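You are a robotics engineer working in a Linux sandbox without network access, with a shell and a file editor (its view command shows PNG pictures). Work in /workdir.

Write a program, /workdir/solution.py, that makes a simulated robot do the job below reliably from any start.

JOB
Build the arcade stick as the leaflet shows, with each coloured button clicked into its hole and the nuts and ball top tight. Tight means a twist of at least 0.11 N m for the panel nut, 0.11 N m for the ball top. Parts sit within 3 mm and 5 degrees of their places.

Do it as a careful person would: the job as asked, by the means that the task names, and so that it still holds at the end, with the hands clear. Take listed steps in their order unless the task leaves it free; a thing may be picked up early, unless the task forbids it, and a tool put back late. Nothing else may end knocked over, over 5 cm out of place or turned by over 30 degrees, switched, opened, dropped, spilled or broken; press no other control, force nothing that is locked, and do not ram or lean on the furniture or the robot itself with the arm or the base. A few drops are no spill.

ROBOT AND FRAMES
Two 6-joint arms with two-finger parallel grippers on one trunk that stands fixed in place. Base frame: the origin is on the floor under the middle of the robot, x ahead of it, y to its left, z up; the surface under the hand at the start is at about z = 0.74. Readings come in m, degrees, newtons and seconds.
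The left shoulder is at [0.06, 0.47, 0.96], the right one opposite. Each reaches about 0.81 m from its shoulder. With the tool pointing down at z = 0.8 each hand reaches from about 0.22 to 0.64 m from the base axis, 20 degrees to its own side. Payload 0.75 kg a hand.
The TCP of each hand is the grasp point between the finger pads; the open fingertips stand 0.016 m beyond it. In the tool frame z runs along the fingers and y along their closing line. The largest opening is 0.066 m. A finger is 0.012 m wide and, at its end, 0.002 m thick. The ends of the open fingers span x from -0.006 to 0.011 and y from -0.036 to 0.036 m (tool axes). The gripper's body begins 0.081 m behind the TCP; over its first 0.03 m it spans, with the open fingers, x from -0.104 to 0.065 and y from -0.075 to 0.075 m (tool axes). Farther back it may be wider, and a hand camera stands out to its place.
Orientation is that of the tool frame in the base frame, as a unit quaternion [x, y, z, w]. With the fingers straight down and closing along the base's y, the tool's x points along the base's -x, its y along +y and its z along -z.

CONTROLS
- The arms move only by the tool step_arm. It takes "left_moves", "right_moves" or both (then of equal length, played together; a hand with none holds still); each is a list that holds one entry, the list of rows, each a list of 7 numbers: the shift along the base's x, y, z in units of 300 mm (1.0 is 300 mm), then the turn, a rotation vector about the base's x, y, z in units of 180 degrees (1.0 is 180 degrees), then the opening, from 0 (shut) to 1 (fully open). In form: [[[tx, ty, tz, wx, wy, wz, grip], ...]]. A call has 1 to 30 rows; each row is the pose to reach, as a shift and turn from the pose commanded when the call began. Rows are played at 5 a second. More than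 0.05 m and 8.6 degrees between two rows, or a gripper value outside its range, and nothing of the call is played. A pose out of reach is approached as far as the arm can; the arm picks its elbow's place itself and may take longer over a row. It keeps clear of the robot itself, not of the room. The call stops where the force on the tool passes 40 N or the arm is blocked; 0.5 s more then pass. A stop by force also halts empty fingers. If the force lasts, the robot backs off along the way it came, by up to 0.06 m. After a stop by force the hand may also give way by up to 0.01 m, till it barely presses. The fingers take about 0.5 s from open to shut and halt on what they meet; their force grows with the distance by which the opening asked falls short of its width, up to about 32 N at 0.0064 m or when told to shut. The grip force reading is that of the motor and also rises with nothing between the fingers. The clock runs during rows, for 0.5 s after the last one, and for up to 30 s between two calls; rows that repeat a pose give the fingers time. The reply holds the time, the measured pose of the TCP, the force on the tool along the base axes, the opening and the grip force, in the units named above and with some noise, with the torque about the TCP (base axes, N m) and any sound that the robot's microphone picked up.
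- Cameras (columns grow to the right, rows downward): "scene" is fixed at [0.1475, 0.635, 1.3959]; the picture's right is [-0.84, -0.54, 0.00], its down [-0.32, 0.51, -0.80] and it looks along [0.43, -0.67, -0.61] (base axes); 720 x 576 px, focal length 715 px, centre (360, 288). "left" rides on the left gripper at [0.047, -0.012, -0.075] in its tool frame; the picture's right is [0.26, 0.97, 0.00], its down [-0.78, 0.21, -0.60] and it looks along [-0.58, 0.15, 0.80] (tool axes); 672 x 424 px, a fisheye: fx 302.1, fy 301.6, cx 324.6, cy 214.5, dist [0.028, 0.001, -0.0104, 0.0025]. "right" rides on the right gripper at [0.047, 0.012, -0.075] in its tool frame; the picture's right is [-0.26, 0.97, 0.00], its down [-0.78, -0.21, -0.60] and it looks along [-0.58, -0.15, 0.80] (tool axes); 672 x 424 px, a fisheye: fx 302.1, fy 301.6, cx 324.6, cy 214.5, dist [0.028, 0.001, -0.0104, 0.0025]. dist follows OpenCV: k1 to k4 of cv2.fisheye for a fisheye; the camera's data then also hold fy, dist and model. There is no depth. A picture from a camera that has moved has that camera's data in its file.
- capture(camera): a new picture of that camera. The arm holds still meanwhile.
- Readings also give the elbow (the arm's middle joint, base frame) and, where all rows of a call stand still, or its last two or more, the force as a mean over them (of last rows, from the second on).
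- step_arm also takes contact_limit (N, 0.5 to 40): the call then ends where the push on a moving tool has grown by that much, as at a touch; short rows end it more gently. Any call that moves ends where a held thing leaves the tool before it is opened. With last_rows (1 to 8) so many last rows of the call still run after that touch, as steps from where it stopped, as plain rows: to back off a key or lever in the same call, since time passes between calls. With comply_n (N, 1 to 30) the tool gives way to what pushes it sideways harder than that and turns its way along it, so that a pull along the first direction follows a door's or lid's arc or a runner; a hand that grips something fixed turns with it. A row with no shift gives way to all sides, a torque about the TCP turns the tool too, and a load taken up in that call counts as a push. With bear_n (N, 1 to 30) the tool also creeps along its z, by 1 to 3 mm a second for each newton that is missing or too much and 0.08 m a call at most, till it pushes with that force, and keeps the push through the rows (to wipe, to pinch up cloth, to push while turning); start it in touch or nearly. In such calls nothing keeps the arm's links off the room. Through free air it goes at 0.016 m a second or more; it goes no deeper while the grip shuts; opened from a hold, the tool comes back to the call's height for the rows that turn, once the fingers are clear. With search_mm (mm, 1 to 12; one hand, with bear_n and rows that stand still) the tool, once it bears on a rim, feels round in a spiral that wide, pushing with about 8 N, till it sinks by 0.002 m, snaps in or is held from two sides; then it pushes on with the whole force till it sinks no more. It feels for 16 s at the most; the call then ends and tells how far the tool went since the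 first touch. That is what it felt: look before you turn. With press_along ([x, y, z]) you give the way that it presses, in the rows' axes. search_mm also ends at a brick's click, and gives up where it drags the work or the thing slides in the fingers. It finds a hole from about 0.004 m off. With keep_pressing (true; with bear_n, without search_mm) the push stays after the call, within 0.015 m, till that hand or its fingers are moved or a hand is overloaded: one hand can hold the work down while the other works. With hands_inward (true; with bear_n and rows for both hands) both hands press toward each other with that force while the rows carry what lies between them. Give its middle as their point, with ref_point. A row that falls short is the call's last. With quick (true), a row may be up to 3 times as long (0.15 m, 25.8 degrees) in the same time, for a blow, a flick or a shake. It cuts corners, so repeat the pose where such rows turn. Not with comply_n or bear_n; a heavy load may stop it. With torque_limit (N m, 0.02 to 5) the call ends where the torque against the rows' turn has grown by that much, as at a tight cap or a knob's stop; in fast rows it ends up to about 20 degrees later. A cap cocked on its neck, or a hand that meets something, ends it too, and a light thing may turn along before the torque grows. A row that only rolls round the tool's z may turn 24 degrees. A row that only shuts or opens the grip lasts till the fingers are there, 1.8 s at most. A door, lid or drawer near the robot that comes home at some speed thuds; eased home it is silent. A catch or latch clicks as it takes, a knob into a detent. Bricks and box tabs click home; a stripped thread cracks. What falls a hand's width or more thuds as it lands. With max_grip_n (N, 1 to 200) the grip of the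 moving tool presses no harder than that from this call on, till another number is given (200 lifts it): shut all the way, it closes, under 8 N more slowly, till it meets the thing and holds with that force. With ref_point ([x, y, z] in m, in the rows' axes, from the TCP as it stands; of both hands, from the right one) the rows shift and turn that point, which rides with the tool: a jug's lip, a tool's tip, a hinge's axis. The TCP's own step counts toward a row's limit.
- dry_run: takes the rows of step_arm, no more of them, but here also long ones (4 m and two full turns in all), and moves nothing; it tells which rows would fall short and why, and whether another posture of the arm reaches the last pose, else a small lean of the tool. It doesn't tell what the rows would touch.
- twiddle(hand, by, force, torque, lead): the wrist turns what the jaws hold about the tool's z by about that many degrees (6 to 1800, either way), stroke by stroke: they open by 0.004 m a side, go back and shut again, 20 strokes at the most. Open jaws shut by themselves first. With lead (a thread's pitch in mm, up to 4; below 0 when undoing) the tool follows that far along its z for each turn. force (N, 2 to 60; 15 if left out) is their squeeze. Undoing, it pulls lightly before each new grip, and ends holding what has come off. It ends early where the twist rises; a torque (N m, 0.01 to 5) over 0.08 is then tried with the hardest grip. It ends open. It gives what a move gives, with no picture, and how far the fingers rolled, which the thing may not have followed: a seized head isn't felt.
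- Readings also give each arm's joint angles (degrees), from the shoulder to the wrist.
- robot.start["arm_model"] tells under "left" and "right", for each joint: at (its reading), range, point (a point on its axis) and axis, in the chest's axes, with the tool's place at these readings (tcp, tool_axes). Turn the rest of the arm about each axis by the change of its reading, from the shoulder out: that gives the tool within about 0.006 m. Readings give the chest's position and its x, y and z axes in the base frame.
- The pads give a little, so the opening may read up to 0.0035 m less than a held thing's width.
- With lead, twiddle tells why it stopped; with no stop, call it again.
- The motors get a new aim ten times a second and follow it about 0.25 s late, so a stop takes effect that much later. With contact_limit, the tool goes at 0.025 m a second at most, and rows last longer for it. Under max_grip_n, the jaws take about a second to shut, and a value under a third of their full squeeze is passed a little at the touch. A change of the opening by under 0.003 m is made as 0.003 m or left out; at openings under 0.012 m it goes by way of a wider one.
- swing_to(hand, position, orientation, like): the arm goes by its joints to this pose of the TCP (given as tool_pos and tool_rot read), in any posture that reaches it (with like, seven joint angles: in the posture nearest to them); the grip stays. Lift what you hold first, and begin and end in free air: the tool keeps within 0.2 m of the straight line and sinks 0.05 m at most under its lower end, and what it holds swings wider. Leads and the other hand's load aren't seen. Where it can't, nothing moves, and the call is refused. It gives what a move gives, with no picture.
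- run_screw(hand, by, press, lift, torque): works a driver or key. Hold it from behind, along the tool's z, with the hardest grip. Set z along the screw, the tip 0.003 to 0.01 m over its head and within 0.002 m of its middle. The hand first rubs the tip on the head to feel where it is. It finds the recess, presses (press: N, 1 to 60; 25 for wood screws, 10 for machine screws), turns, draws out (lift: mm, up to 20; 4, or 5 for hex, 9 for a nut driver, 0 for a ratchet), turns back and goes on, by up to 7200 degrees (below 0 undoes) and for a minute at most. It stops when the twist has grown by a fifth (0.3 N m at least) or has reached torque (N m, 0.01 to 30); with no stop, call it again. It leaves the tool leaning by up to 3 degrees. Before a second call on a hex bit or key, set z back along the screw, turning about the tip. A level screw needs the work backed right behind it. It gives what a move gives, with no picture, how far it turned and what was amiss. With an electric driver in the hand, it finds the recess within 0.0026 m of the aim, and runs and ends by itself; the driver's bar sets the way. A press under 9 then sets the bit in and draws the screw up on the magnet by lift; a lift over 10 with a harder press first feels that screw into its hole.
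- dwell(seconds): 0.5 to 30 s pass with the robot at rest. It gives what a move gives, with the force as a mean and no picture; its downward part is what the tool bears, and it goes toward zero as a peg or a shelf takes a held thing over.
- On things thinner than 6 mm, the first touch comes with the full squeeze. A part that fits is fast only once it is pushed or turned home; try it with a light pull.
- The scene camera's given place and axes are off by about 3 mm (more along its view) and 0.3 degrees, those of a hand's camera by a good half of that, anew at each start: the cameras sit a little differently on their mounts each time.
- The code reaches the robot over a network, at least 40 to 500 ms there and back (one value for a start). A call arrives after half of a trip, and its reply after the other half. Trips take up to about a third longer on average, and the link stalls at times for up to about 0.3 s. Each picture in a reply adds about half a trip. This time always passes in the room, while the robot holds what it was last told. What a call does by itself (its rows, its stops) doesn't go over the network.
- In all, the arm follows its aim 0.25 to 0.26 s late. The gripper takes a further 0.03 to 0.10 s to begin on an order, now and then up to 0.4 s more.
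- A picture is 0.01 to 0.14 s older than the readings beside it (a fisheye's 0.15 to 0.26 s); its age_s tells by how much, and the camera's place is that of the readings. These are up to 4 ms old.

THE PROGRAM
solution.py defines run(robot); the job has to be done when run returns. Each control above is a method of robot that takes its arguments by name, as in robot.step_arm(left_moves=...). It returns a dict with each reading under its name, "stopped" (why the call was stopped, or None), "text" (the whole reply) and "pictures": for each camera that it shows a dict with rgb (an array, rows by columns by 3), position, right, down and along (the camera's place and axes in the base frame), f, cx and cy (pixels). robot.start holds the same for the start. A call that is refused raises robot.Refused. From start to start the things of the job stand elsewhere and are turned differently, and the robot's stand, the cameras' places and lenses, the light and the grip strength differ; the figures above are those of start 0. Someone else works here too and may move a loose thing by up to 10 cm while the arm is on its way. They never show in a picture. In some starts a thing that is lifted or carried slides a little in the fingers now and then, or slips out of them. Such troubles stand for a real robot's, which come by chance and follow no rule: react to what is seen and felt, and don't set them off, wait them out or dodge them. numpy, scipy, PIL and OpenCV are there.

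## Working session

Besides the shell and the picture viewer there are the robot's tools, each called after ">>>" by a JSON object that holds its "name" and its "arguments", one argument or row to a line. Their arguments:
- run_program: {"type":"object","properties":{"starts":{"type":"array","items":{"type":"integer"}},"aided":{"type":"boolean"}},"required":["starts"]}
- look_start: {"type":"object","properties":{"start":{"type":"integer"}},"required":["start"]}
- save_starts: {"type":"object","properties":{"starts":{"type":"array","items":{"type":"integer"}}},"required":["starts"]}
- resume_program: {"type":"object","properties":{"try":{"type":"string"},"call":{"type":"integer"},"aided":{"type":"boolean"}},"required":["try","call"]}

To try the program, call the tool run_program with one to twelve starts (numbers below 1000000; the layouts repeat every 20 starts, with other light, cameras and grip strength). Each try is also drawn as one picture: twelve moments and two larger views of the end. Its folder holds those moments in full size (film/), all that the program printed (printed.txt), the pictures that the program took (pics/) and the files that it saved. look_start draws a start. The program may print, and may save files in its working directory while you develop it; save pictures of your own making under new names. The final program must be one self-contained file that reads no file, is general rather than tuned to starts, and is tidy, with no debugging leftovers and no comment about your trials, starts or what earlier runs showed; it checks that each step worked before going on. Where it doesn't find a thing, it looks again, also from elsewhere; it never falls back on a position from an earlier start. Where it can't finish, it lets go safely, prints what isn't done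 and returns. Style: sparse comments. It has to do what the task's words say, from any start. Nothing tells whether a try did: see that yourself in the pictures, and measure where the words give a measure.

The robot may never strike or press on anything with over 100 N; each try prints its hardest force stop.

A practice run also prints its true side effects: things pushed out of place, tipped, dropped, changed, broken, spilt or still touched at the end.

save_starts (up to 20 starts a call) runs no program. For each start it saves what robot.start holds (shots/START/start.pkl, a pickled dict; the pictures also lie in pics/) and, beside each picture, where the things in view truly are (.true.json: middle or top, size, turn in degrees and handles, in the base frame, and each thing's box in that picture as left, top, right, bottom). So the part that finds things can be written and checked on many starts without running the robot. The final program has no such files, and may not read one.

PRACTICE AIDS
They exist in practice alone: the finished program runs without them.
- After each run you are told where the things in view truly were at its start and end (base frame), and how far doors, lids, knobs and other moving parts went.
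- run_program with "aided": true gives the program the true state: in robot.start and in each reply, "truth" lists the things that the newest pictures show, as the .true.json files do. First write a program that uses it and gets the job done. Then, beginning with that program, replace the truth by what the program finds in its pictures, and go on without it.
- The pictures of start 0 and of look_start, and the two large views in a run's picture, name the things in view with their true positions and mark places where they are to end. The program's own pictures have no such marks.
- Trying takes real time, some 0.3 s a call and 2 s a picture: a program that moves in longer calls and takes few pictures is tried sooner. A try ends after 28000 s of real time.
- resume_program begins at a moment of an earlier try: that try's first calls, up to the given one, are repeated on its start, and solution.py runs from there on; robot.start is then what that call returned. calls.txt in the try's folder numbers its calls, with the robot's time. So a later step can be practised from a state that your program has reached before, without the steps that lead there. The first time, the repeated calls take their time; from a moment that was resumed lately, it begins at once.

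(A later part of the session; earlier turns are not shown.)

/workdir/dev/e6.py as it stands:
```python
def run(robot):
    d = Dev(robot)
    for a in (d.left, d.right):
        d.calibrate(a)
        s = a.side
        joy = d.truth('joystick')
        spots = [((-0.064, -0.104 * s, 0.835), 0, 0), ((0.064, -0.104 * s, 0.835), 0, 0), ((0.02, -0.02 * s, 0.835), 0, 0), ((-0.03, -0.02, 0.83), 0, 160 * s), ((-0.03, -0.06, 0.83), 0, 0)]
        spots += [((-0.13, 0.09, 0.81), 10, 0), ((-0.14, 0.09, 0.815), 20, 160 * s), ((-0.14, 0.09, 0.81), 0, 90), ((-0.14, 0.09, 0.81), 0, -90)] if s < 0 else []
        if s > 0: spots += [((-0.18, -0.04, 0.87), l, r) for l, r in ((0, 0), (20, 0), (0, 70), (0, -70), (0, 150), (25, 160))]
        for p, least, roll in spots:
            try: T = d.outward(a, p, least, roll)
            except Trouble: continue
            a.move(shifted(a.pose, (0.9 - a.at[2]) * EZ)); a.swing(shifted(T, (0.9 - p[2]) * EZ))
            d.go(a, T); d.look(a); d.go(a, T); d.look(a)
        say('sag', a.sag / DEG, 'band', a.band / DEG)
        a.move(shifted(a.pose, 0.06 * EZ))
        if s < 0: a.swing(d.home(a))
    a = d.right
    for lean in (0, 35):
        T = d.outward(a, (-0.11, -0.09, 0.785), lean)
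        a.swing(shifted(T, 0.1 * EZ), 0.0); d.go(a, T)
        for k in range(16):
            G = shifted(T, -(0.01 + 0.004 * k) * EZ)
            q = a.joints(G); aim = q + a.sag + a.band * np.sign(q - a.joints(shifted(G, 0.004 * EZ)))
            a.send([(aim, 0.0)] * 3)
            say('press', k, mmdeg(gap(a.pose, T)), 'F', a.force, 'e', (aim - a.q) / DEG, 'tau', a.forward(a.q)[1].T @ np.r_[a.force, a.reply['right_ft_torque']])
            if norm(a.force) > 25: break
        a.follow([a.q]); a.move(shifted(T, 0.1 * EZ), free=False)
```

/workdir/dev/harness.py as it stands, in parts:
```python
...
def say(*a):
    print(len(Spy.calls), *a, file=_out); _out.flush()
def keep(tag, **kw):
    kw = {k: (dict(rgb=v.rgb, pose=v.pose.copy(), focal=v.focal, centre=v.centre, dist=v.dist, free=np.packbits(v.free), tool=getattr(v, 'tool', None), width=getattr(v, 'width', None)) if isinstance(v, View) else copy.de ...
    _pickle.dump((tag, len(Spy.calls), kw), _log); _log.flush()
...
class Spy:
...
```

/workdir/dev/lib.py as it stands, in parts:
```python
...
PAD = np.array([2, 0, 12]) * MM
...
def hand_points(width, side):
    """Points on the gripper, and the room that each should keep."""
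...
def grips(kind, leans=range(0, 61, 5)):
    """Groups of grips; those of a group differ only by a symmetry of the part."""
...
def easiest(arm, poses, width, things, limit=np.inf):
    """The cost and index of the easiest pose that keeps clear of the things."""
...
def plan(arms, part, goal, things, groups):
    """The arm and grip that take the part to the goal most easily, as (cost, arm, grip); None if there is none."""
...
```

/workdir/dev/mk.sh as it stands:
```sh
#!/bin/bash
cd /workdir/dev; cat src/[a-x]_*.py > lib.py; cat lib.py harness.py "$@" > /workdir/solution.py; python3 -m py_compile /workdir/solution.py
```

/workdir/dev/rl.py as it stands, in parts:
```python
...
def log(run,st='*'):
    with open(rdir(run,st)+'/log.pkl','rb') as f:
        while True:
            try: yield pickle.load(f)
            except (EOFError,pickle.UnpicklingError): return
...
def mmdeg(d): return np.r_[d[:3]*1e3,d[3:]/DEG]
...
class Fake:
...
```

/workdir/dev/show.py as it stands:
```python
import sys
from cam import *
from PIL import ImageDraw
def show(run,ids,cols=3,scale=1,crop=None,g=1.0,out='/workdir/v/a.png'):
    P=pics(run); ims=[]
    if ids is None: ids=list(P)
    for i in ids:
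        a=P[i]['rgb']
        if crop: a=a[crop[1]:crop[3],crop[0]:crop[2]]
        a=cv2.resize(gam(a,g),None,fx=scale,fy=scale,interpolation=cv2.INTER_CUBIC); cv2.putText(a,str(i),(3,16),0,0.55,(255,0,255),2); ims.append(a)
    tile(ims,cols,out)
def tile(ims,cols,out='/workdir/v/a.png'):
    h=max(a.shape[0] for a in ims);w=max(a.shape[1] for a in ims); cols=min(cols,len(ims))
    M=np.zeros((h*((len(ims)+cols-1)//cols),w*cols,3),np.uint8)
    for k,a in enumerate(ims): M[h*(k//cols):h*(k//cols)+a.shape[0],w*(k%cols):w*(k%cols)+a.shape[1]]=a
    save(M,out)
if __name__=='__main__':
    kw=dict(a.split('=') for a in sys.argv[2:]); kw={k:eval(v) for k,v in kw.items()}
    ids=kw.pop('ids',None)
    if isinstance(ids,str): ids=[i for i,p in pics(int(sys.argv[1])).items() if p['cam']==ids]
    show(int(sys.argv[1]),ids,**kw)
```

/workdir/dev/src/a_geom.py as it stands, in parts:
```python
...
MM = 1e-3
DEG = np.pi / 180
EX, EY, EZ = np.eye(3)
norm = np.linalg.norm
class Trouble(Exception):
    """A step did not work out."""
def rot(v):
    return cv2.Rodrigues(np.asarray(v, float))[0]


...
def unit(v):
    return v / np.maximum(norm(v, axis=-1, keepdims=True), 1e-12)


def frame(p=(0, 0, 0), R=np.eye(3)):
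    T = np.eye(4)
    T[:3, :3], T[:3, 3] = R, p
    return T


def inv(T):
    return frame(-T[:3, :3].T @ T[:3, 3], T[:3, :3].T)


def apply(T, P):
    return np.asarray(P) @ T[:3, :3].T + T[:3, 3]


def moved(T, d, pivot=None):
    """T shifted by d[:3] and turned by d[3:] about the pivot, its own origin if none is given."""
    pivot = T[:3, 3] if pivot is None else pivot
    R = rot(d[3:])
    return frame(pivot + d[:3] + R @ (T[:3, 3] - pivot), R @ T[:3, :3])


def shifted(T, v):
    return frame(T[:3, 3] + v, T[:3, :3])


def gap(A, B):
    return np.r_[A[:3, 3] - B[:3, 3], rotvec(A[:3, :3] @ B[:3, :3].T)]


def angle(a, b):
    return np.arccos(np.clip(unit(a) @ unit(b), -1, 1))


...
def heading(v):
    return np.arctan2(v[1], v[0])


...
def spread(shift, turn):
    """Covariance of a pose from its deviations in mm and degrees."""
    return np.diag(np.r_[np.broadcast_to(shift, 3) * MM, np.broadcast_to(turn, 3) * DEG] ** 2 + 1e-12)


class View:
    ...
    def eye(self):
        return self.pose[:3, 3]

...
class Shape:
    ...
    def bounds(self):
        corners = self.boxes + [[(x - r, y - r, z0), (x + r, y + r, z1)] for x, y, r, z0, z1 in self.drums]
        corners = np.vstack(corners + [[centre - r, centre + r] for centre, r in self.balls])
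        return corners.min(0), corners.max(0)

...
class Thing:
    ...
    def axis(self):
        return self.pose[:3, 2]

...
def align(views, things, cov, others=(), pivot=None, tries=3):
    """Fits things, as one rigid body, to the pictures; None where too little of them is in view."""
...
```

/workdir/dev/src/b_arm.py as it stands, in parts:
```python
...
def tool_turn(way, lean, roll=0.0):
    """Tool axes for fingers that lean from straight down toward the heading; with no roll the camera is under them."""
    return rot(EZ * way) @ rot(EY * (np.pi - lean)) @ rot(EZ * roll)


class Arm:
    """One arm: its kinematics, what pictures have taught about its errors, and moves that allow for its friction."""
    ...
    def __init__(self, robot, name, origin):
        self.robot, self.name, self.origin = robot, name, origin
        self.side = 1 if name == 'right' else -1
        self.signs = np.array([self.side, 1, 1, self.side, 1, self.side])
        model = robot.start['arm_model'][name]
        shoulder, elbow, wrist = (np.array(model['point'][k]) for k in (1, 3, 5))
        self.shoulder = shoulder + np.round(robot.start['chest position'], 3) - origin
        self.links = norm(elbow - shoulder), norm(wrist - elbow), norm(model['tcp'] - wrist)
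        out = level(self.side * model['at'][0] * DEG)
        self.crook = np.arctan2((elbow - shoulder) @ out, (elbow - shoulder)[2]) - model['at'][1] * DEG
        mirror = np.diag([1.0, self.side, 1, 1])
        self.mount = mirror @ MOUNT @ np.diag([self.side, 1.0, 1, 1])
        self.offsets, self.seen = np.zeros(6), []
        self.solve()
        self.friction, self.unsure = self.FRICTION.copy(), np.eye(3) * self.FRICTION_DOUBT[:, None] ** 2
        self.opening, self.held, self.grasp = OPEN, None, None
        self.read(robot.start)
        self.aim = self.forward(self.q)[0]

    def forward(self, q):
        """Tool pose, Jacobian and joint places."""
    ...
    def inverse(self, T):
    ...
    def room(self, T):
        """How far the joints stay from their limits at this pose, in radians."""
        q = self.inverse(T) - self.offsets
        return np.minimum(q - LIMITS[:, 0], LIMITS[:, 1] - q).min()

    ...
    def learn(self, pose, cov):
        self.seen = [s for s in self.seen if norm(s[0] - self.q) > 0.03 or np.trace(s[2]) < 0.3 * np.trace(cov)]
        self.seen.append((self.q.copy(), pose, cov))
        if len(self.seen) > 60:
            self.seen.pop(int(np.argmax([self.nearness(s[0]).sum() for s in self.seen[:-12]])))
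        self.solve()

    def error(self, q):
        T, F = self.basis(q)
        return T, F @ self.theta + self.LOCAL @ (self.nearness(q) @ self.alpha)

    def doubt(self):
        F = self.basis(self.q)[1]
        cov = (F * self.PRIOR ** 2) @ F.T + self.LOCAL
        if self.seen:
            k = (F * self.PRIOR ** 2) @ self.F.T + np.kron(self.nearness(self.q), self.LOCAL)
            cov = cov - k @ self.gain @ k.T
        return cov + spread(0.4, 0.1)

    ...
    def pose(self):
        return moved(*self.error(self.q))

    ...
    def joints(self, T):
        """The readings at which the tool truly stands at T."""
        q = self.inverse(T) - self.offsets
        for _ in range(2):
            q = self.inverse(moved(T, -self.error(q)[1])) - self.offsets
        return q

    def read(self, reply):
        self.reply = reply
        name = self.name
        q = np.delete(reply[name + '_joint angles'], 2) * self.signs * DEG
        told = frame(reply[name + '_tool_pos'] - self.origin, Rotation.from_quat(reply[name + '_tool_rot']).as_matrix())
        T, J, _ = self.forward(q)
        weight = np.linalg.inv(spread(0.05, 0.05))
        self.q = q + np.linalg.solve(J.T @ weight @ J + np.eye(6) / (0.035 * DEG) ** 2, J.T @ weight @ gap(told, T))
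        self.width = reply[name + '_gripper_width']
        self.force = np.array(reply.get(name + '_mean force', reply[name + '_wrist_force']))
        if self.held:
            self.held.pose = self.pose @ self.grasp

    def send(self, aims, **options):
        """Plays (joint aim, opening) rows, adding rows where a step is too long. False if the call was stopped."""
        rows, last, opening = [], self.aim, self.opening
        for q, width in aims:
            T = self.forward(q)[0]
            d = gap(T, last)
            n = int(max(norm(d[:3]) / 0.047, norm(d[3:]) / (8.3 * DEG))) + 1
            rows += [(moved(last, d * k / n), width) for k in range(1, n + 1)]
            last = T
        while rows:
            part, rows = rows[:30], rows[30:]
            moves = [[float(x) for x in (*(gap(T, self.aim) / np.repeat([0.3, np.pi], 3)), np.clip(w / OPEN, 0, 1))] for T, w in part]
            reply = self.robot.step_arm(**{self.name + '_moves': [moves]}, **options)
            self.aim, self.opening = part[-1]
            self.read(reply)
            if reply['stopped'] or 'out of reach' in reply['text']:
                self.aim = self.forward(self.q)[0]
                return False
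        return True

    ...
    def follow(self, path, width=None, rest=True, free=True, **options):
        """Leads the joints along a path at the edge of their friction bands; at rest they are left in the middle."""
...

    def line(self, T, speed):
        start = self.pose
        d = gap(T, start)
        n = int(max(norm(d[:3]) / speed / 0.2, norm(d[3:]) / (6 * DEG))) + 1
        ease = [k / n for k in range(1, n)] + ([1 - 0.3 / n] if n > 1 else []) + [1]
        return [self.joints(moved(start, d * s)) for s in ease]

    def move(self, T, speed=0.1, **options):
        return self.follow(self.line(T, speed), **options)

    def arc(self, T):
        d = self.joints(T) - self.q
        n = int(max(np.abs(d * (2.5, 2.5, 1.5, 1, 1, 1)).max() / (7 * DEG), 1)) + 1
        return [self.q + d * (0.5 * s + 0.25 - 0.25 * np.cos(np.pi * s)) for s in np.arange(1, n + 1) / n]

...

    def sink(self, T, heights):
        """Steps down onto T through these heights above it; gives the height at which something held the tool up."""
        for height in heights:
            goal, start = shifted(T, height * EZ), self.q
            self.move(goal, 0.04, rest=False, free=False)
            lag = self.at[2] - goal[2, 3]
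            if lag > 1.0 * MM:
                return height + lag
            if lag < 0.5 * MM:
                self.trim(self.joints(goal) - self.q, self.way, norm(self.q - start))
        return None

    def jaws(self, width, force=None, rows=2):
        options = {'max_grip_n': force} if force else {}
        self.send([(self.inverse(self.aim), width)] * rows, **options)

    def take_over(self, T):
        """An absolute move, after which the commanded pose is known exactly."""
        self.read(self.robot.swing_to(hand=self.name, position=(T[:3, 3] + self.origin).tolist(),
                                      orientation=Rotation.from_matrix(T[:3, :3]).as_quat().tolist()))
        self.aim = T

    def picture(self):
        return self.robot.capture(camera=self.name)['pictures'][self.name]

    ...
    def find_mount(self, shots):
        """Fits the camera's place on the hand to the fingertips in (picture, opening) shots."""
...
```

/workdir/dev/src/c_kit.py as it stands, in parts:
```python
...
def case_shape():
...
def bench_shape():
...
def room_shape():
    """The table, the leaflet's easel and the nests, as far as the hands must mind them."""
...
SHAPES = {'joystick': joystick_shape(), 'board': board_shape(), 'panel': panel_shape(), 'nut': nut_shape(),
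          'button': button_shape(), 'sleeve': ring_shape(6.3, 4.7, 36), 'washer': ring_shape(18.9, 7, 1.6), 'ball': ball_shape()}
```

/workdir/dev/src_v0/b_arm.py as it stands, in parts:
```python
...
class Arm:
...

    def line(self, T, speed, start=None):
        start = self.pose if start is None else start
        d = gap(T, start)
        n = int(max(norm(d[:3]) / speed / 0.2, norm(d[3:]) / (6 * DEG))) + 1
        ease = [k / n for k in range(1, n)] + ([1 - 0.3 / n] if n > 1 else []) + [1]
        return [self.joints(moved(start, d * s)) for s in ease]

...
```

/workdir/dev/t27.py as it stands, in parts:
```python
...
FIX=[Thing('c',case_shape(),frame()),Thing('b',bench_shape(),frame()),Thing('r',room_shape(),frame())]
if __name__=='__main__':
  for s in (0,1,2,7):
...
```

```bash
cd /workdir/dev; python3 - <<'E'
s=open('src/b_arm.py').read()
s=s.replace("""    def line(self, T, speed):
        start = self.pose
""","""    def line(self, T, speed, start=None):
        start = self.pose if start is None else start
""")
a=s.index("    def arc(self"); b=s.index("    def sink(")
s=s[:a]+'''    def arc(self, T, start):
        """A path by the joints; for free air."""
        start = self.joints(start)
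        d = self.joints(T) - start
        n = int(max(np.abs(d * (2.5, 2.5, 1.5, 1, 1, 1)).max() / (7 * DEG), 1)) + 1
        return [start + d * (0.5 * s + 0.25 - 0.25 * np.cos(np.pi * s)) for s in np.arange(1, n + 1) / n]

    def within_reach(self, T):
        """T, drawn toward the shoulder as far as the elbow needs."""
        wrist = T[:3, 3] - self.links[2] * T[:3, 2] - self.shoulder
        return shifted(T, -unit(wrist * (1, 1, 0)) * max(0, norm(wrist) - 0.588) * 1.05)

'''+s[b:]
open('src/b_arm.py','w').write(s)
E
cat > src/f_cell.py <<'E'


SQUEEZE = {'joystick': 32, 'board': 25, 'panel': 32, 'nut': 20, 'button': 15, 'sleeve': 12, 'washer': 6, 'ball': 20}


class Cell:
    """The two arms, and what is known of the things before them."""

    def __init__(self, robot, origin):
        self.robot = robot
        self.arms = self.left, self.right = Arm(robot, 'left', origin), Arm(robot, 'right', origin)
        self.case, self.bench, self.room = (Thing('fixed', shape, frame()) for shape in (case_shape(), bench_shape(), room_shape()))
        self.parts = []

    def obstacles(self, but=None):
        return [self.case, self.bench, self.room] + [part for part in self.parts if part is not but]

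    @staticmethod
    def home(arm):
        return frame(arm.shoulder + (0.30, 0.05 * arm.side, 0.02), tool_turn(0.2 * arm.side, 0))

    def look(self, arm):
        """Takes a picture and learns from the kit in it where the hand truly is."""
        view = arm.view()
        marks = [self.case, self.bench] + [p for p in self.parts if p.kind == 'panel' and p.fitted]
        fit = align([view], marks, arm.doubt(), [p for p in self.parts if p not in marks], arm.at)
        view.sure = bool(fit and fit.share > 0.3 and fit.matched > 30)
        note('look', arm, view, fit)
        if view.sure:
            arm.learn(inv(moved(np.eye(4), fit.unbiased, fit.pivot)) @ view.tool,
                      np.linalg.inv(0.4 * fit.info + np.linalg.inv(spread(30, 10))))
            arm.read(arm.reply)
            view.tool, view.pose = arm.pose, arm.pose @ arm.mount
        return view

    def refit(self, part, views, cov, least=0.3):
        """Corrects the part's pose from the pictures; False if it is not seen there."""
        middle = apply(part.pose, sum(part.shape.bounds) / 2)
        fit = align(views, [part], cov, self.obstacles(part), middle)
        note('refit', part, views, fit)
        if not fit or fit.share < least:
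            return False
        part.pose = moved(part.pose, fit.d, middle)
        return True

    def lowest(self, arm, T):
        points = hand_points(arm.width, arm.side)[0]
        if arm.held:
            points = np.vstack([points, apply(arm.grasp, list(itertools.product(*np.transpose(arm.held.shape.bounds))))])
        return apply(T, points)[:, 2].min()

    def travel(self, arm, T, width=None):
        """Goes to T over everything on the bench."""
        for other in self.arms:
            if other is not arm and norm(other.at - self.home(other)[:3, 3]) > 0.03:
                self.park(other)
        self.fly(arm, T, width)

    def park(self, arm):
        self.fly(arm, self.home(arm))

    def fly(self, arm, T, width=None):
        tops = [apply(p.pose, p.shape.bounds)[:, 2].max() for p in self.parts if p is not arm.held]
        clear, start = max([0.84] + tops) + 0.012, arm.pose
        for extra in (0, 0.02, 0.05):
            up, over = (arm.within_reach(shifted(P, max(0, clear + extra - self.lowest(arm, P)) * EZ)) for P in (start, T))
            arc = arm.arc(over, up)
            if min(self.lowest(arm, moved(*arm.error(q))) for q in arc) > clear - 0.004:
                break
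        if not arm.follow(arm.line(up, 0.12), rest=False) or not arm.follow(arc + arm.line(T, 0.1, over), width):
            raise Trouble(f'the {arm.name} arm was stopped on its way')

    def check_grasp(self, arm, view):
        """Measures how the part sits in the fingers."""
        part, R = arm.held, np.kron(np.eye(2), arm.pose[:3, :3])
        if not self.refit(part, [view], R @ spread((1.5, 0.5, 1.5), (1.0, 2.5, 1.5)) @ R.T, 0.25):
            return False
        arm.grasp = inv(arm.pose) @ part.pose
        return True

    def pick(self, part, arm, grip):
        top = (part.shape.bounds[1][2] - apply(grip.pose, PAD)[2]) * part.axis[2]
        hover = max(top, 0) + 0.022
        self.travel(arm, shifted(part.pose @ grip.pose, hover * EZ), grip.width + 9 * MM)
        part.fitted = False
        self.refit(part, [self.look(arm)], spread((3, 3, 0.3), (0.3, 0.3, 2)))
        T = part.pose @ grip.pose
        arm.move(shifted(T, (hover - 0.008) * EZ))
        held_up = arm.sink(T, [8 * MM, 4 * MM, 0])
        note('at pick', arm, T, held_up)
        arm.jaws(0, SQUEEZE[part.kind], 6)
        arm.held, arm.grasp = part, inv(arm.pose) @ part.pose
        note('shut', arm, grip)
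        arm.move(shifted(arm.pose, 0.025 * EZ), 0.04)
        self.check_grasp(arm, self.look(arm))

    def release(self, arm, room=5 * MM):
        part, arm.held = arm.held, None
        arm.jaws(arm.width + room, rows=4)
        arm.move(arm.within_reach(shifted(arm.pose, 0.035 * EZ)), 0.05, free=False)
        return part
E
cat > common.py <<'E'


NAMES = {'joystick': 'joystick', 'board': 'board', 'top panel': 'panel', 'nut': 'nut', 'button': 'button', 'sleeve': 'sleeve', 'washer': 'washer', 'ball': 'ball'}
def note(tag, *a):
    if tag == 'look':
        arm, v, f = a
        say('look', arm.name, arm.at * 1e3, *(('innov', mmdeg(-f.d), 'n %d sh %.2f' % (f.count, f.share), 'sd', np.sqrt(np.diag(f.cov))[:3] * 1e3) if f else ()), '' if v.sure else 'BAD')
        w = copy.copy(v)
        if v.sure: w.pose = inv(moved(np.eye(4), f.d, f.pivot)) @ v.pose
        keep('look', view=w, hand=arm.name, q=arm.q, parts=[(p.kind, p.pose, p.colour) for p in CELL[0].parts])
    elif tag == 'refit':
        p, vs, f = a
        say('  refit', p.kind, *((mmdeg(f.d), 'n %d sh %.2f' % (f.count, f.share), 'sd', mmdeg(np.sqrt(np.diag(f.cov))), '->', moved(p.pose, f.d, f.pivot)[:3, 3] * 1e3) if f else ('none',)))
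        if f: keep('refit', view=vs[0], kind=p.kind, before=p.pose, pose=moved(p.pose, f.d, f.pivot))
    elif tag == 'at pick': say('  at pick err', mmdeg(gap(a[0].pose, a[1])), a[2])
    elif tag == 'shut': say('  shut width %.1f of %.1f' % (a[0].width * 1e3, a[1].width * 1e3), a[0].reply[a[0].name + '_grasp_force'])
    else: say(tag, *a)
CELL = []

class Dev(Cell):
    def __init__(self, robot, base=None):
        robot = Spy(robot)
        T = robot.start['truth']
        b = base or [t for t in T if t['name'] == 'top panel'][0]['centre']
        self.origin = np.array([b[0] + 0.035, b[1] - 0.238, 0])
        super().__init__(robot, self.origin); CELL.append(self)
        for t in T: self.parts.append(self.true_thing(t))
        for p in self.parts: p.fitted = p.kind == 'panel'
        for a in self.arms: a.take_over(self.home(a))

    def true_thing(self, t):
        k = [v for n, v in NAMES.items() if n in t['name']][0]; yaw = t['yaw'] + (90 if k in ('joystick', 'board') else 0)
        return Thing(k, SHAPES[k], frame(np.array(t['centre']) - self.origin - [0, 0, t['size'][2] / 2], rot(EZ * yaw * DEG)), t['name'].split()[0])

    def of(self, kind): return [p for p in self.parts if p.kind == kind]

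    def tell(self, part):
        c = [(norm(self.true_thing(t).at - part.at), t) for t in self.robot.truth if part.kind in t['name']]
        if c:
            t = min(c, key=lambda x: x[0])[1]; say('  TRUTH', t['name'], (np.array(t['centre']) - self.origin) * 1e3, t['yaw'], t['tilt'], t['foot_top_z'])

    def outward(self, a, p, least=0, roll=0, twist=0):
        way = heading(np.array(p) - a.shoulder) + twist * DEG
        for lean in range(least, 62, 2):
            T = frame(p, tool_turn(way, lean * DEG, roll * DEG))
            if a.room(T) > 0 and a.room(shifted(T, 0.03 * EZ)) > 0: return T
        raise Trouble('reach')

    def calibrate(self, a):
        s = a.side
        self.travel(a, self.outward(a, (-0.10, -0.16 * s, 0.90), 10))
        shots = []
        for w in (0.06, 0.025):
            a.jaws(w); shots.append((a.picture(), a.width))
        f = a.find_mount(shots); say('mount', a.name, mmdeg(f.d), f.share)
        a.jaws(0.05)
        for p, least, roll in (((0.0, -0.07 * s, 0.91), 10, 0), ((-0.05, -0.05 * s, 0.88), 25, 150 * s), ((0.04, -0.14 * s, 0.89), 0, -70 * s), ((0.06, -0.02 * s, 0.87), 35, 0), ((-0.06, -0.12 * s, 0.87), 0, 60 * s)):
            try: T = self.outward(a, p, least, roll)
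            except Trouble: say('skip', p); continue
            self.travel(a, T); self.look(a)

    def fetch(self, part, goal, arms=None, leans=range(0, 61, 5)):
        cost, arm, grip = plan(arms or self.arms, part, goal, self.obstacles(part), grips(part.kind, leans))
        say('PLAN', part.kind, arm.name, 'cost %.2f lean %.0f' % (cost, angle(grip.pose[:3, 2], -EZ) / DEG))
        self.pick(part, arm, grip)
        spins = {'joystick': (0, 180), 'board': (0,), 'panel': (0,)}.get(part.kind, range(0, 360, 5))
        goals = [goal @ frame(R=rot(EZ * s * DEG)) for s in spins]
        k = easiest(arm, [g @ inv(arm.grasp) for g in goals], grip.width + 4 * MM, self.obstacles(part))[1]
        return arm, goals[k or 0]

    def aim(self, arm, goal, hover, drop=0.010):
        self.travel(arm, shifted(goal @ inv(arm.grasp), (hover + drop) * EZ))
        for h in (hover, None):
            before = arm.held.pose; self.check_grasp(arm, self.look(arm))
            if h is not None: arm.move(shifted(goal @ inv(arm.grasp), h * EZ))
        return goal @ inv(arm.grasp)

    def steps(self, arm, T, heights):
        for h in heights:
            r = arm.sink(T, [h * MM]); say('   sink', h, mmdeg(gap(arm.pose, shifted(T, h * MM * EZ))), 'F', arm.force, 'BLOCKED' if r else '')
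            if r is not None: return r
E
cat > e7.py <<'E'


def run(robot):
    d = Dev(robot)
    for a in d.arms: d.calibrate(a)
    for kind, goal, hover, hs in (('joystick', frame((.0025, .07, .7556)), .024, (20, 17, 14, 11, 7, 3, 1, -1, -3)), ('board', frame((-.048, -.0306, .763)), .016, (12, 9, 7, 5, 3, 1, -1, -3)),
                                  ('panel', frame((0, 0, .797), rot(-EZ * np.pi / 2)), .052, (40, 25, 16, 12, 10, 8, 6, 3, 1, -1, -3))):
        p = d.of(kind)[0]
        arm, goal = d.fetch(p, goal); d.tell(p)
        T = d.aim(arm, goal, hover); say('  believed', apply(p.pose, sum(p.shape.bounds) / 2) * 1e3); d.tell(p)
        d.steps(arm, T, hs)
        d.check_grasp(arm, d.look(arm)); say('  rel goal', mmdeg(gap(p.pose, goal))); d.tell(p)
        d.release(arm)
        d.refit(p, [d.look(arm)], spread(2, 2)); say('  rel goal', mmdeg(gap(p.pose, goal))); d.tell(p)
        p.fitted = True
    d.park(arm)
E
./mk.sh common.py e7.py
```

```text
(no output)
```

>>> {"name": "run_program", "arguments": {
  "starts": [2],
  "aided": true
}}

```text
start 2: the program ran to its end; ended at 265 s after 122 calls; force stops 0; side effects: none; picture: runs/010_start2/film.png
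truly, at the start (base frame, m): encoder board middle [0.35, 0.08, 0.766], turned -90.0 degrees; joystick unit middle [0.306, -0.05, 0.794], turned 67.0 degrees; top panel middle [0.465, 0.228, 0.765], turned 0.0 degrees; shaft sleeve middle [0.504, -0.152, 0.768], turned -178.0 degrees; dust washer middle [0.333, -0.175, 0.761], turned -90.0 degrees; panel nut middle [0.385, -0.175, 0.756], turned 0.0 degrees; panel nut middle [0.397, -0.241, 0.756], turned -33.0 degrees; panel nut middle [0.439, -0.336, 0.756], turned -9.0 degrees; panel nut middle [0.394, -0.303, 0.756], turned -156.0 degrees; blue arcade button middle [0.554, -0.368, 0.755], turned -128.0 degrees; red arcade button middle [0.497, -0.358, 0.755], turned -70.0 degrees; yellow arcade button middle [0.511, -0.246, 0.765], turned -90.0 degrees; white arcade button middle [0.563, -0.246, 0.765], turned -90.0 degrees; white arcade button middle [0.459, -0.192, 0.765], turned -90.0 degrees; yellow arcade button middle [0.511, -0.192, 0.765], turned -90.0 degrees; blue arcade button middle [0.563, -0.192, 0.765], turned -90.0 degrees
truly, at the end (base frame, m): encoder board middle [0.455, -0.04, 0.773], turned -90.0 degrees; joystick unit middle [0.504, 0.058, 0.816], turned 90.0 degrees; top panel middle [0.465, 0.228, 0.765], turned 0.0 degrees; shaft sleeve middle [0.504, -0.152, 0.768], turned -178.0 degrees; dust washer middle [0.333, -0.175, 0.761], turned -90.0 degrees; panel nut middle [0.385, -0.175, 0.756], turned 0.0 degrees; panel nut middle [0.397, -0.241, 0.756], turned -33.0 degrees; panel nut middle [0.439, -0.336, 0.756], turned -9.0 degrees; panel nut middle [0.394, -0.303, 0.756], turned -156.0 degrees; blue arcade button middle [0.554, -0.368, 0.755], turned -128.0 degrees; red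 arcade button middle [0.497, -0.358, 0.755], turned -70.0 degrees; yellow arcade button middle [0.511, -0.246, 0.765], turned -90.0 degrees; white arcade button middle [0.563, -0.246, 0.765], turned -90.0 degrees; white arcade button middle [0.459, -0.192, 0.765], turned -90.0 degrees; yellow arcade button middle [0.511, -0.192, 0.765], turned -90.0 degrees; blue arcade button middle [0.563, -0.192, 0.765], turned -90.0 degrees
```

```bash
cd /workdir/dev; cut -c1-200 ../runs/010_start2/out.txt
```

```text
8 mount left [-1.09  0.24  0.62  0.08  0.03  0.05] 0.8336939596256431
12 look left [  1.01  70.59 909.31] innov [-0.05 -5.92 -2.56  2.6  -4.85 -0.68] n 479 sh 0.60 sd [0.57 0.24 0.27] 
16 look left [-48.94  50.86 880.02] innov [-3.24 -3.46  2.47  0.14 -0.62 -0.02] n 547 sh 0.71 sd [0.19 0.17 0.16] 
20 look left [ 40.19 140.76 893.7 ] innov [ 1.2  -0.3   1.28 -0.08  0.63 -0.04] n 647 sh 0.60 sd [0.29 0.14 0.29] 
23 look left [ 59.48  21.   866.44] innov [-1.02 -1.47  0.29 -0.3  -0.23 -0.16] n 222 sh 0.74 sd [0.34 0.29 0.23] 
26 look left [-60.29 118.55 870.64] innov [ 0.76 -1.91  1.01  0.07  0.03  0.35] n 525 sh 0.56 sd [0.2  0.17 0.18] 
34 mount right [-1.05 -0.92  2.36  0.03  0.07 -0.03] 0.6981077707435859
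38 look right [ -0.48 -70.9  911.  ] innov [-3.73 -3.74  6.   -0.58  0.66  2.43] n 411 sh 0.43 sd [0.64 0.39 0.4 ] 
42 look right [-49.12 -49.92 879.79] innov [ 1.71  4.41 -3.9  -0.3  -0.73  0.21] n 354 sh 0.70 sd [0.18 0.26 0.16] 
46 look right [  40.37 -139.56  885.37] innov [ 3.91  0.97 -4.1  -0.9   0.2  -0.28] n 842 sh 0.54 sd [0.27 0.2  0.46] 
49 look right [ 58.6  -20.39 869.91] innov [ 0.73 -2.87 -0.78 -0.77 -0.22 -0.25] n 353 sh 0.41 sd [0.44 0.31 0.31] 
52 look right [ -59.8  -118.92  868.95] innov [-0.22 -0.14 -0.75 -0.07 -0.13 -0.15] n 319 sh 0.47 sd [0.23 0.2  0.29] 
52 PLAN joystick left cost 0.21 lean 10
57 look left [-196.32  -39.15  866.7 ] innov [-0.52 -0.37  0.3  -0.04  0.09  0.04] n 302 sh 0.49 sd [0.25 0.56 0.4 ] 
57   refit joystick [ 0.35 -0.39 -0.27 -0.03  0.19 -0.06] n 219 sh 0.67 sd [0.09 0.08 0.25 0.23 0.23 0.17] -> [-193.8   -40.41  749.73]
61   at pick err [ 0.97  0.07  1.04 -0.14  0.01 -0.08] 0.001035009929668984
62   shut width 8.3 of 9.0 20.2
64 look left [-193.43  -39.7   843.04] innov [-0.45 -0.5  -0.44 -0.03 -0.08 -0.04] n 226 sh 0.57 sd [0.27 0.55 0.35] 
64   refit joystick [ 0.46 -0.31 -0.29 -0.59  0.07  0.01] n 153 sh 0.70 sd [0.09 0.08 0.25 0.65 0.43 0.17] -> [-193.88  -40.58  768.58]
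64   TRUTH joystick unit [-194.  -40.  813.] 67.0 0 [0.769, 0.857]
67 look left [  1.59  70.44 864.69] innov [-1.14  0.77  1.26 -0.04 -0.13 -0.41] n 396 sh 0.63 sd [0.24 0.14 0.13] 
67   refit joystick [-0.18  0.39  0.89  0.41  0.08  0.37] n 150 sh 0.65 sd [0.09 0.07 0.22 0.38 0.38 0.15] -> [  0.68  71.96 792.5 ]
69 look left [  1.87  68.67 855.56] innov [-0.16  0.09 -0.06 -0.04 -0.15 -0.07] n 385 sh 0.61 sd [0.21 0.13 0.13] 
69   refit joystick [-0.35  0.11  0.53  0.2   0.35 -0.25] n 150 sh 0.67 sd [0.11 0.06 0.22 0.34 0.36 0.14] -> [  1.5   69.19 782.74]
69   believed [  1.65  69.08 826.74]
69   TRUTH joystick unit [  1.  68. 827.] 90.0 0 [0.783, 0.871]
70    sink 20 [ 0.48  0.33 -3.42 -0.08  0.    0.04] F [ 1.5  -1.36  1.85] 
71    sink 17 [ 2.12 -0.27  4.6  -0.17 -0.21  0.25] F [ 0.23 -0.31 -2.68] BLOCKED
72 look left [  4.71  69.42 849.95] innov [-0.47 -0.01 -0.   -0.03 -0.09 -0.02] n 377 sh 0.61 sd [0.2  0.12 0.12] 
72   refit joystick [ 0.07 -0.05 -0.03 -0.42  0.27 -0.16] n 150 sh 0.66 sd [0.1  0.06 0.24 0.41 0.46 0.14] -> [  4.52  69.09 777.16]
72   rel goal [ 2.02 -0.91 21.56 -0.59  0.07  0.1 ]
72   TRUTH joystick unit [  4.  68. 821.] 90.0 1 [0.777, 0.866]
75 look left [  5.35  68.3  889.17] innov [-0.49  0.28  0.34 -0.1  -0.07 -0.09] n 393 sh 0.69 sd [0.28 0.16 0.14] 
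75   refit joystick [-0.39  0.22 -3.99  1.81  0.73 -1.27] n 217 sh 0.60 sd [0.11 0.08 0.36 0.31 0.42 0.18] -> [  3.57  70.71 773.18]
75   rel goal [ 1.07  0.71 17.58  1.22  0.81 -1.17]
75   TRUTH joystick unit [  4.  68. 816.] 90.0 0 [0.772, 0.86]
75 PLAN board right cost 0.44 lean 15
80 look right [-138.3    53.08  803.19] innov [-1.18 -1.58 -1.83  0.52 -0.16 -0.22] n 221 sh 0.53 sd [0.17 0.29 0.12] 
80   refit board [ 0.21 -0.55  0.1  -0.04 -0.05 -0.77] n 239 sh 0.42 sd [0.09 0.23 0.24 0.2  0.27 0.16] -> [-149.78   89.45  760.1 ]
84   at pick err [ 0.96  0.52 -0.81 -0.25  0.03  0.12] None
85   shut width 11.1 of 12.0 20.0
87 look right [-138.17   53.28  802.6 ] innov [-0.15 -0.08 -0.38  0.09 -0.04  0.02] n 130 sh 0.55 sd [0.16 0.35 0.12] 
87   refit board [ 0.29 -0.14  1.17  0.16 -1.59 -0.04] n 152 sh 0.40 sd [0.12 0.43 0.47 0.56 0.6  0.2 ] -> [-149.86   87.86  782.64]
87   TRUTH encoder board [-150.   89.  787.] -90.0 0 [0.781, 0.794]
90 look right [-35.88 -65.99 808.63] innov [-0.54 -1.84 -2.83 -0.07  0.01 -0.06] n 212 sh 0.58 sd [0.11 0.08 0.1 ] 
90   refit board [ 0.14 -0.13 -0.15 -0.55 -0.82 -0.07] n 151 sh 0.54 sd [0.08 0.35 0.35 0.44 0.55 0.18] -> [-48.69 -33.51 786.44]
92 look right [-34.91 -64.45 798.89] innov [-0.08 -0.24 -0.64 -0.04  0.05  0.01] n 183 sh 0.63 sd [0.09 0.07 0.09] 
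92   refit board [-0.04 -0.28  0.1  -0.36 -0.32 -0.  ] n 150 sh 0.55 sd [0.08 0.38 0.37 0.44 0.56 0.19] -> [-47.69 -30.4  779.78]
92   believed [-47.72 -30.38 785.58]
92   TRUTH encoder board [-48. -28. 785.] -89.0 3 [0.778, 0.793]
93    sink 12 [ 0.25 -1.03 -0.6  -0.23 -0.13 -0.02] F [0.29 0.04 1.44] 
94    sink 9 [ 0.95  0.57  0.39  0.2  -0.25 -0.01] F [-3.47 -2.85  1.17] 
95    sink 7 [ 0.14  0.05  1.7   0.02  0.03 -0.04] F [1.58 0.86 6.4 ] BLOCKED
96 look right [-34.97 -64.83 790.2 ] innov [-0.08  0.02 -0.37 -0.01  0.06 -0.01] n 172 sh 0.63 sd [0.11 0.06 0.09] 
96   refit board [ 0.03 -0.07 -0.02 -0.1  -0.47  0.03] n 145 sh 0.52 sd [0.08 0.4  0.36 0.39 0.6  0.19] -> [-47.81 -30.55 771.62]
96   rel goal [ 0.19  0.05  8.62 -0.07 -0.42 -0.02]
96   TRUTH encoder board [-48. -28. 777.] -89.0 3 [0.77, 0.785]
99 look right [-36.34 -67.37 821.22] innov [-0.6  -0.44  0.01 -0.11  0.08  0.01] n 298 sh 0.59 sd [0.1  0.08 0.1 ] 
99   refit board [ 0.75 -2.73 -1.32  2.01  0.85 -0.82] n 275 sh 0.21 sd [0.12 0.41 0.71 0.96 1.03 0.26] -> [-47.14 -33.07 770.3 ]
99   rel goal [ 0.19  0.05  8.62 -0.07 -0.42 -0.02]
99   TRUTH encoder board [-45. -30. 773.] -90.0 30 [0.758, 0.788]
99 PLAN panel left cost 0.68 lean 20
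104 look left [-35.16 243.92 797.52] BAD
104   refit panel [ 2.11  1.1   0.34  0.06 -0.21 -0.19] n 190 sh 0.83 sd [0.08 0.07 0.08 0.1  0.07 0.06] -> [-32.88 239.1  763.84]
106   at pick err [ 1.25 -1.33  9.89 -0.28 -0.09 -0.02] 0.009885365098741154
107   shut width 0.0 of 16.8 14.3
109 look left [-31.1  244.24 810.27] BAD
109   refit panel [-0.67 -0.79 -1.68 -2.92  4.04 -0.46] n 181 sh 0.18 sd [0.23 0.27 0.35 0.29 0.22 0.2 ] -> [-34.12 238.81 786.84]
109   TRUTH top panel [-35. 238. 765.] 0.0 0 [0.764, 0.767]
112 look left [  5.59  -1.79 881.56] BAD
112   refit panel [-2.64  2.55  1.14  2.23  0.95 -1.62] n 163 sh 0.20 sd [0.23 0.21 0.24 0.19 0.3  0.27] -> [ -1.67   3.24 860.97]
114 look left [  4.72  -2.69 867.93] BAD
114   refit panel [ 1.11 -1.    1.19  0.88  0.71 -1.54] n 164 sh 0.15 sd [0.28 0.33 0.32 0.21 0.32 0.31] -> [  1.19  -1.38 847.38]
114   believed [  0.1   -0.4  847.69]
114   TRUTH panel nut [-115. -165.  756.] 0.0 0 [0.75, 0.763]
115    sink 40 [-0.09  0.31  0.21  0.04  0.01 -0.03] F [  9.95 -10.6   -0.96] 
116    sink 25 [-0.39 -0.78  3.93 -0.3  -0.19 -0.34] F [ 2.38 -2.61  2.  ] BLOCKED
117 look left [  4.25  -3.07 847.66] innov [ 0.06 -0.05  0.09 -0.03 -0.    0.02] n 44 sh 0.44 sd [0.77 0.72 0.63] BAD
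117   refit panel [ 0.15 -0.31 -0.23 -3.8  -0.64  2.36] n 151 sh 0.16 sd [0.31 0.31 0.35 0.29 0.43 0.29] -> [ -0.14  -1.27 825.68]
117   rel goal [-0.3  -0.86 28.9  -0.3  -0.19 -0.34]
117   TRUTH panel nut [-115. -165.  756.] 0.0 0 [0.75, 0.763]
120 look left [ -2.95   6.19 876.31] innov [ 0.45  0.07 -0.16  0.08 -0.04  0.13] n 48 sh 0.48 sd [0.59 0.62 0.56] BAD
120   refit panel [ 1.01 -1.15  1.59 -2.02  0.12  2.3 ] n 191 sh 0.13 sd [0.24 0.48 0.22 0.36 0.51 0.21] -> [  0.7   -2.06 827.49]
120   rel goal [-0.3  -0.86 28.9  -0.3  -0.19 -0.34]
120   TRUTH panel nut [-115. -165.  756.] 0.0 0 [0.75, 0.763]
```

```bash
cd /workdir/dev; cat > t28.py <<'E'
from rl import *
import sys
def series(run,st):
    arms={h:Arm(Fake(st),h,np.zeros(3)) for h in('left','right')}; out=[]
    for t,n,kw in log(run,st):
        if t!='call': continue
        r=kw['reply']; k=kw['kw']
        for h,a in arms.items():
            rows=None
            if kw['name']=='swing_to' and k['hand']==h: a.aim=frame(k['position'],Rotation.from_quat(k['orientation']).as_matrix())
            if kw['name']=='step_arm' and h+'_moves' in k:
                Ts=[moved(a.aim,np.array(m[:6])*np.repeat([.3,np.pi],3)) for m in k[h+'_moves'][0]]; a.aim=Ts[-1]; rows=np.array([a.inverse(T) for T in Ts])
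            q0=a.q
            if h+'_tool_pos' in r: a.read(r)
            if rows is not None and (r['stopped'] or 'out of reach' in r['text']): a.aim=a.forward(a.q)[0]
            tau=a.forward(a.q)[1].T@np.r_[a.force,r.get(h+'_ft_torque',[0,0,0])]
            out.append(dict(n=n,h=h,name=kw['name'],rows=rows,q0=q0,q=a.q,aim=a.inverse(a.aim),t=r['clock'],tau=tau))
    return out
if __name__=='__main__':
  for s in series(int(sys.argv[1]),int(sys.argv[2])):
    if s['h']==sys.argv[3] and int(sys.argv[4])<=s['n']<=int(sys.argv[5]):
        e=s['rows'][-2] if s['rows'] is not None else s['aim']
        print(s['n'],s['name'][:4],'%.1f'%s['t'],0 if s['rows'] is None else len(s['rows']),'dq',(s['q']-s['q0'])/DEG,'edge',(e-s['q'])/DEG,'last',(s['aim']-s['q'])/DEG,'tau',s['tau'])
E
python3 t28.py 10 2 left 55 75;python3 t28.py 10 2 right 78 97; python3 t28.py 10 2 left 102 117
```

```text
Traceback (most recent call last):
  File "/workdir/dev/t28.py", line 20, in <module>
    for s in series(int(sys.argv[1]),int(sys.argv[2])):
             ~~~~~~^^^^^^^^^^^^^^^^^^^^^^^^^^^^^^^^^^^
  File "/workdir/dev/t28.py", line 17, in series
    out.append(dict(n=n,h=h,name=kw['name'],rows=rows,q0=q0,q=a.q,aim=a.inverse(a.aim),t=r['clock'],tau=tau))
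                                                                                         ~^^^^^^^^^
KeyError: 'clock'
Traceback (most recent call last):
  File "/workdir/dev/t28.py", line 20, in <module>
    for s in series(int(sys.argv[1]),int(sys.argv[2])):
             ~~~~~~^^^^^^^^^^^^^^^^^^^^^^^^^^^^^^^^^^^
  File "/workdir/dev/t28.py", line 17, in series
    out.append(dict(n=n,h=h,name=kw['name'],rows=rows,q0=q0,q=a.q,aim=a.inverse(a.aim),t=r['clock'],tau=tau))
                                                                                         ~^^^^^^^^^
KeyError: 'clock'
Traceback (most recent call last):
  File "/workdir/dev/t28.py", line 20, in <module>
    for s in series(int(sys.argv[1]),int(sys.argv[2])):
             ~~~~~~^^^^^^^^^^^^^^^^^^^^^^^^^^^^^^^^^^^
  File "/workdir/dev/t28.py", line 17, in series
    out.append(dict(n=n,h=h,name=kw['name'],rows=rows,q0=q0,q=a.q,aim=a.inverse(a.aim),t=r['clock'],tau=tau))
                                                                                         ~^^^^^^^^^
KeyError: 'clock'
```

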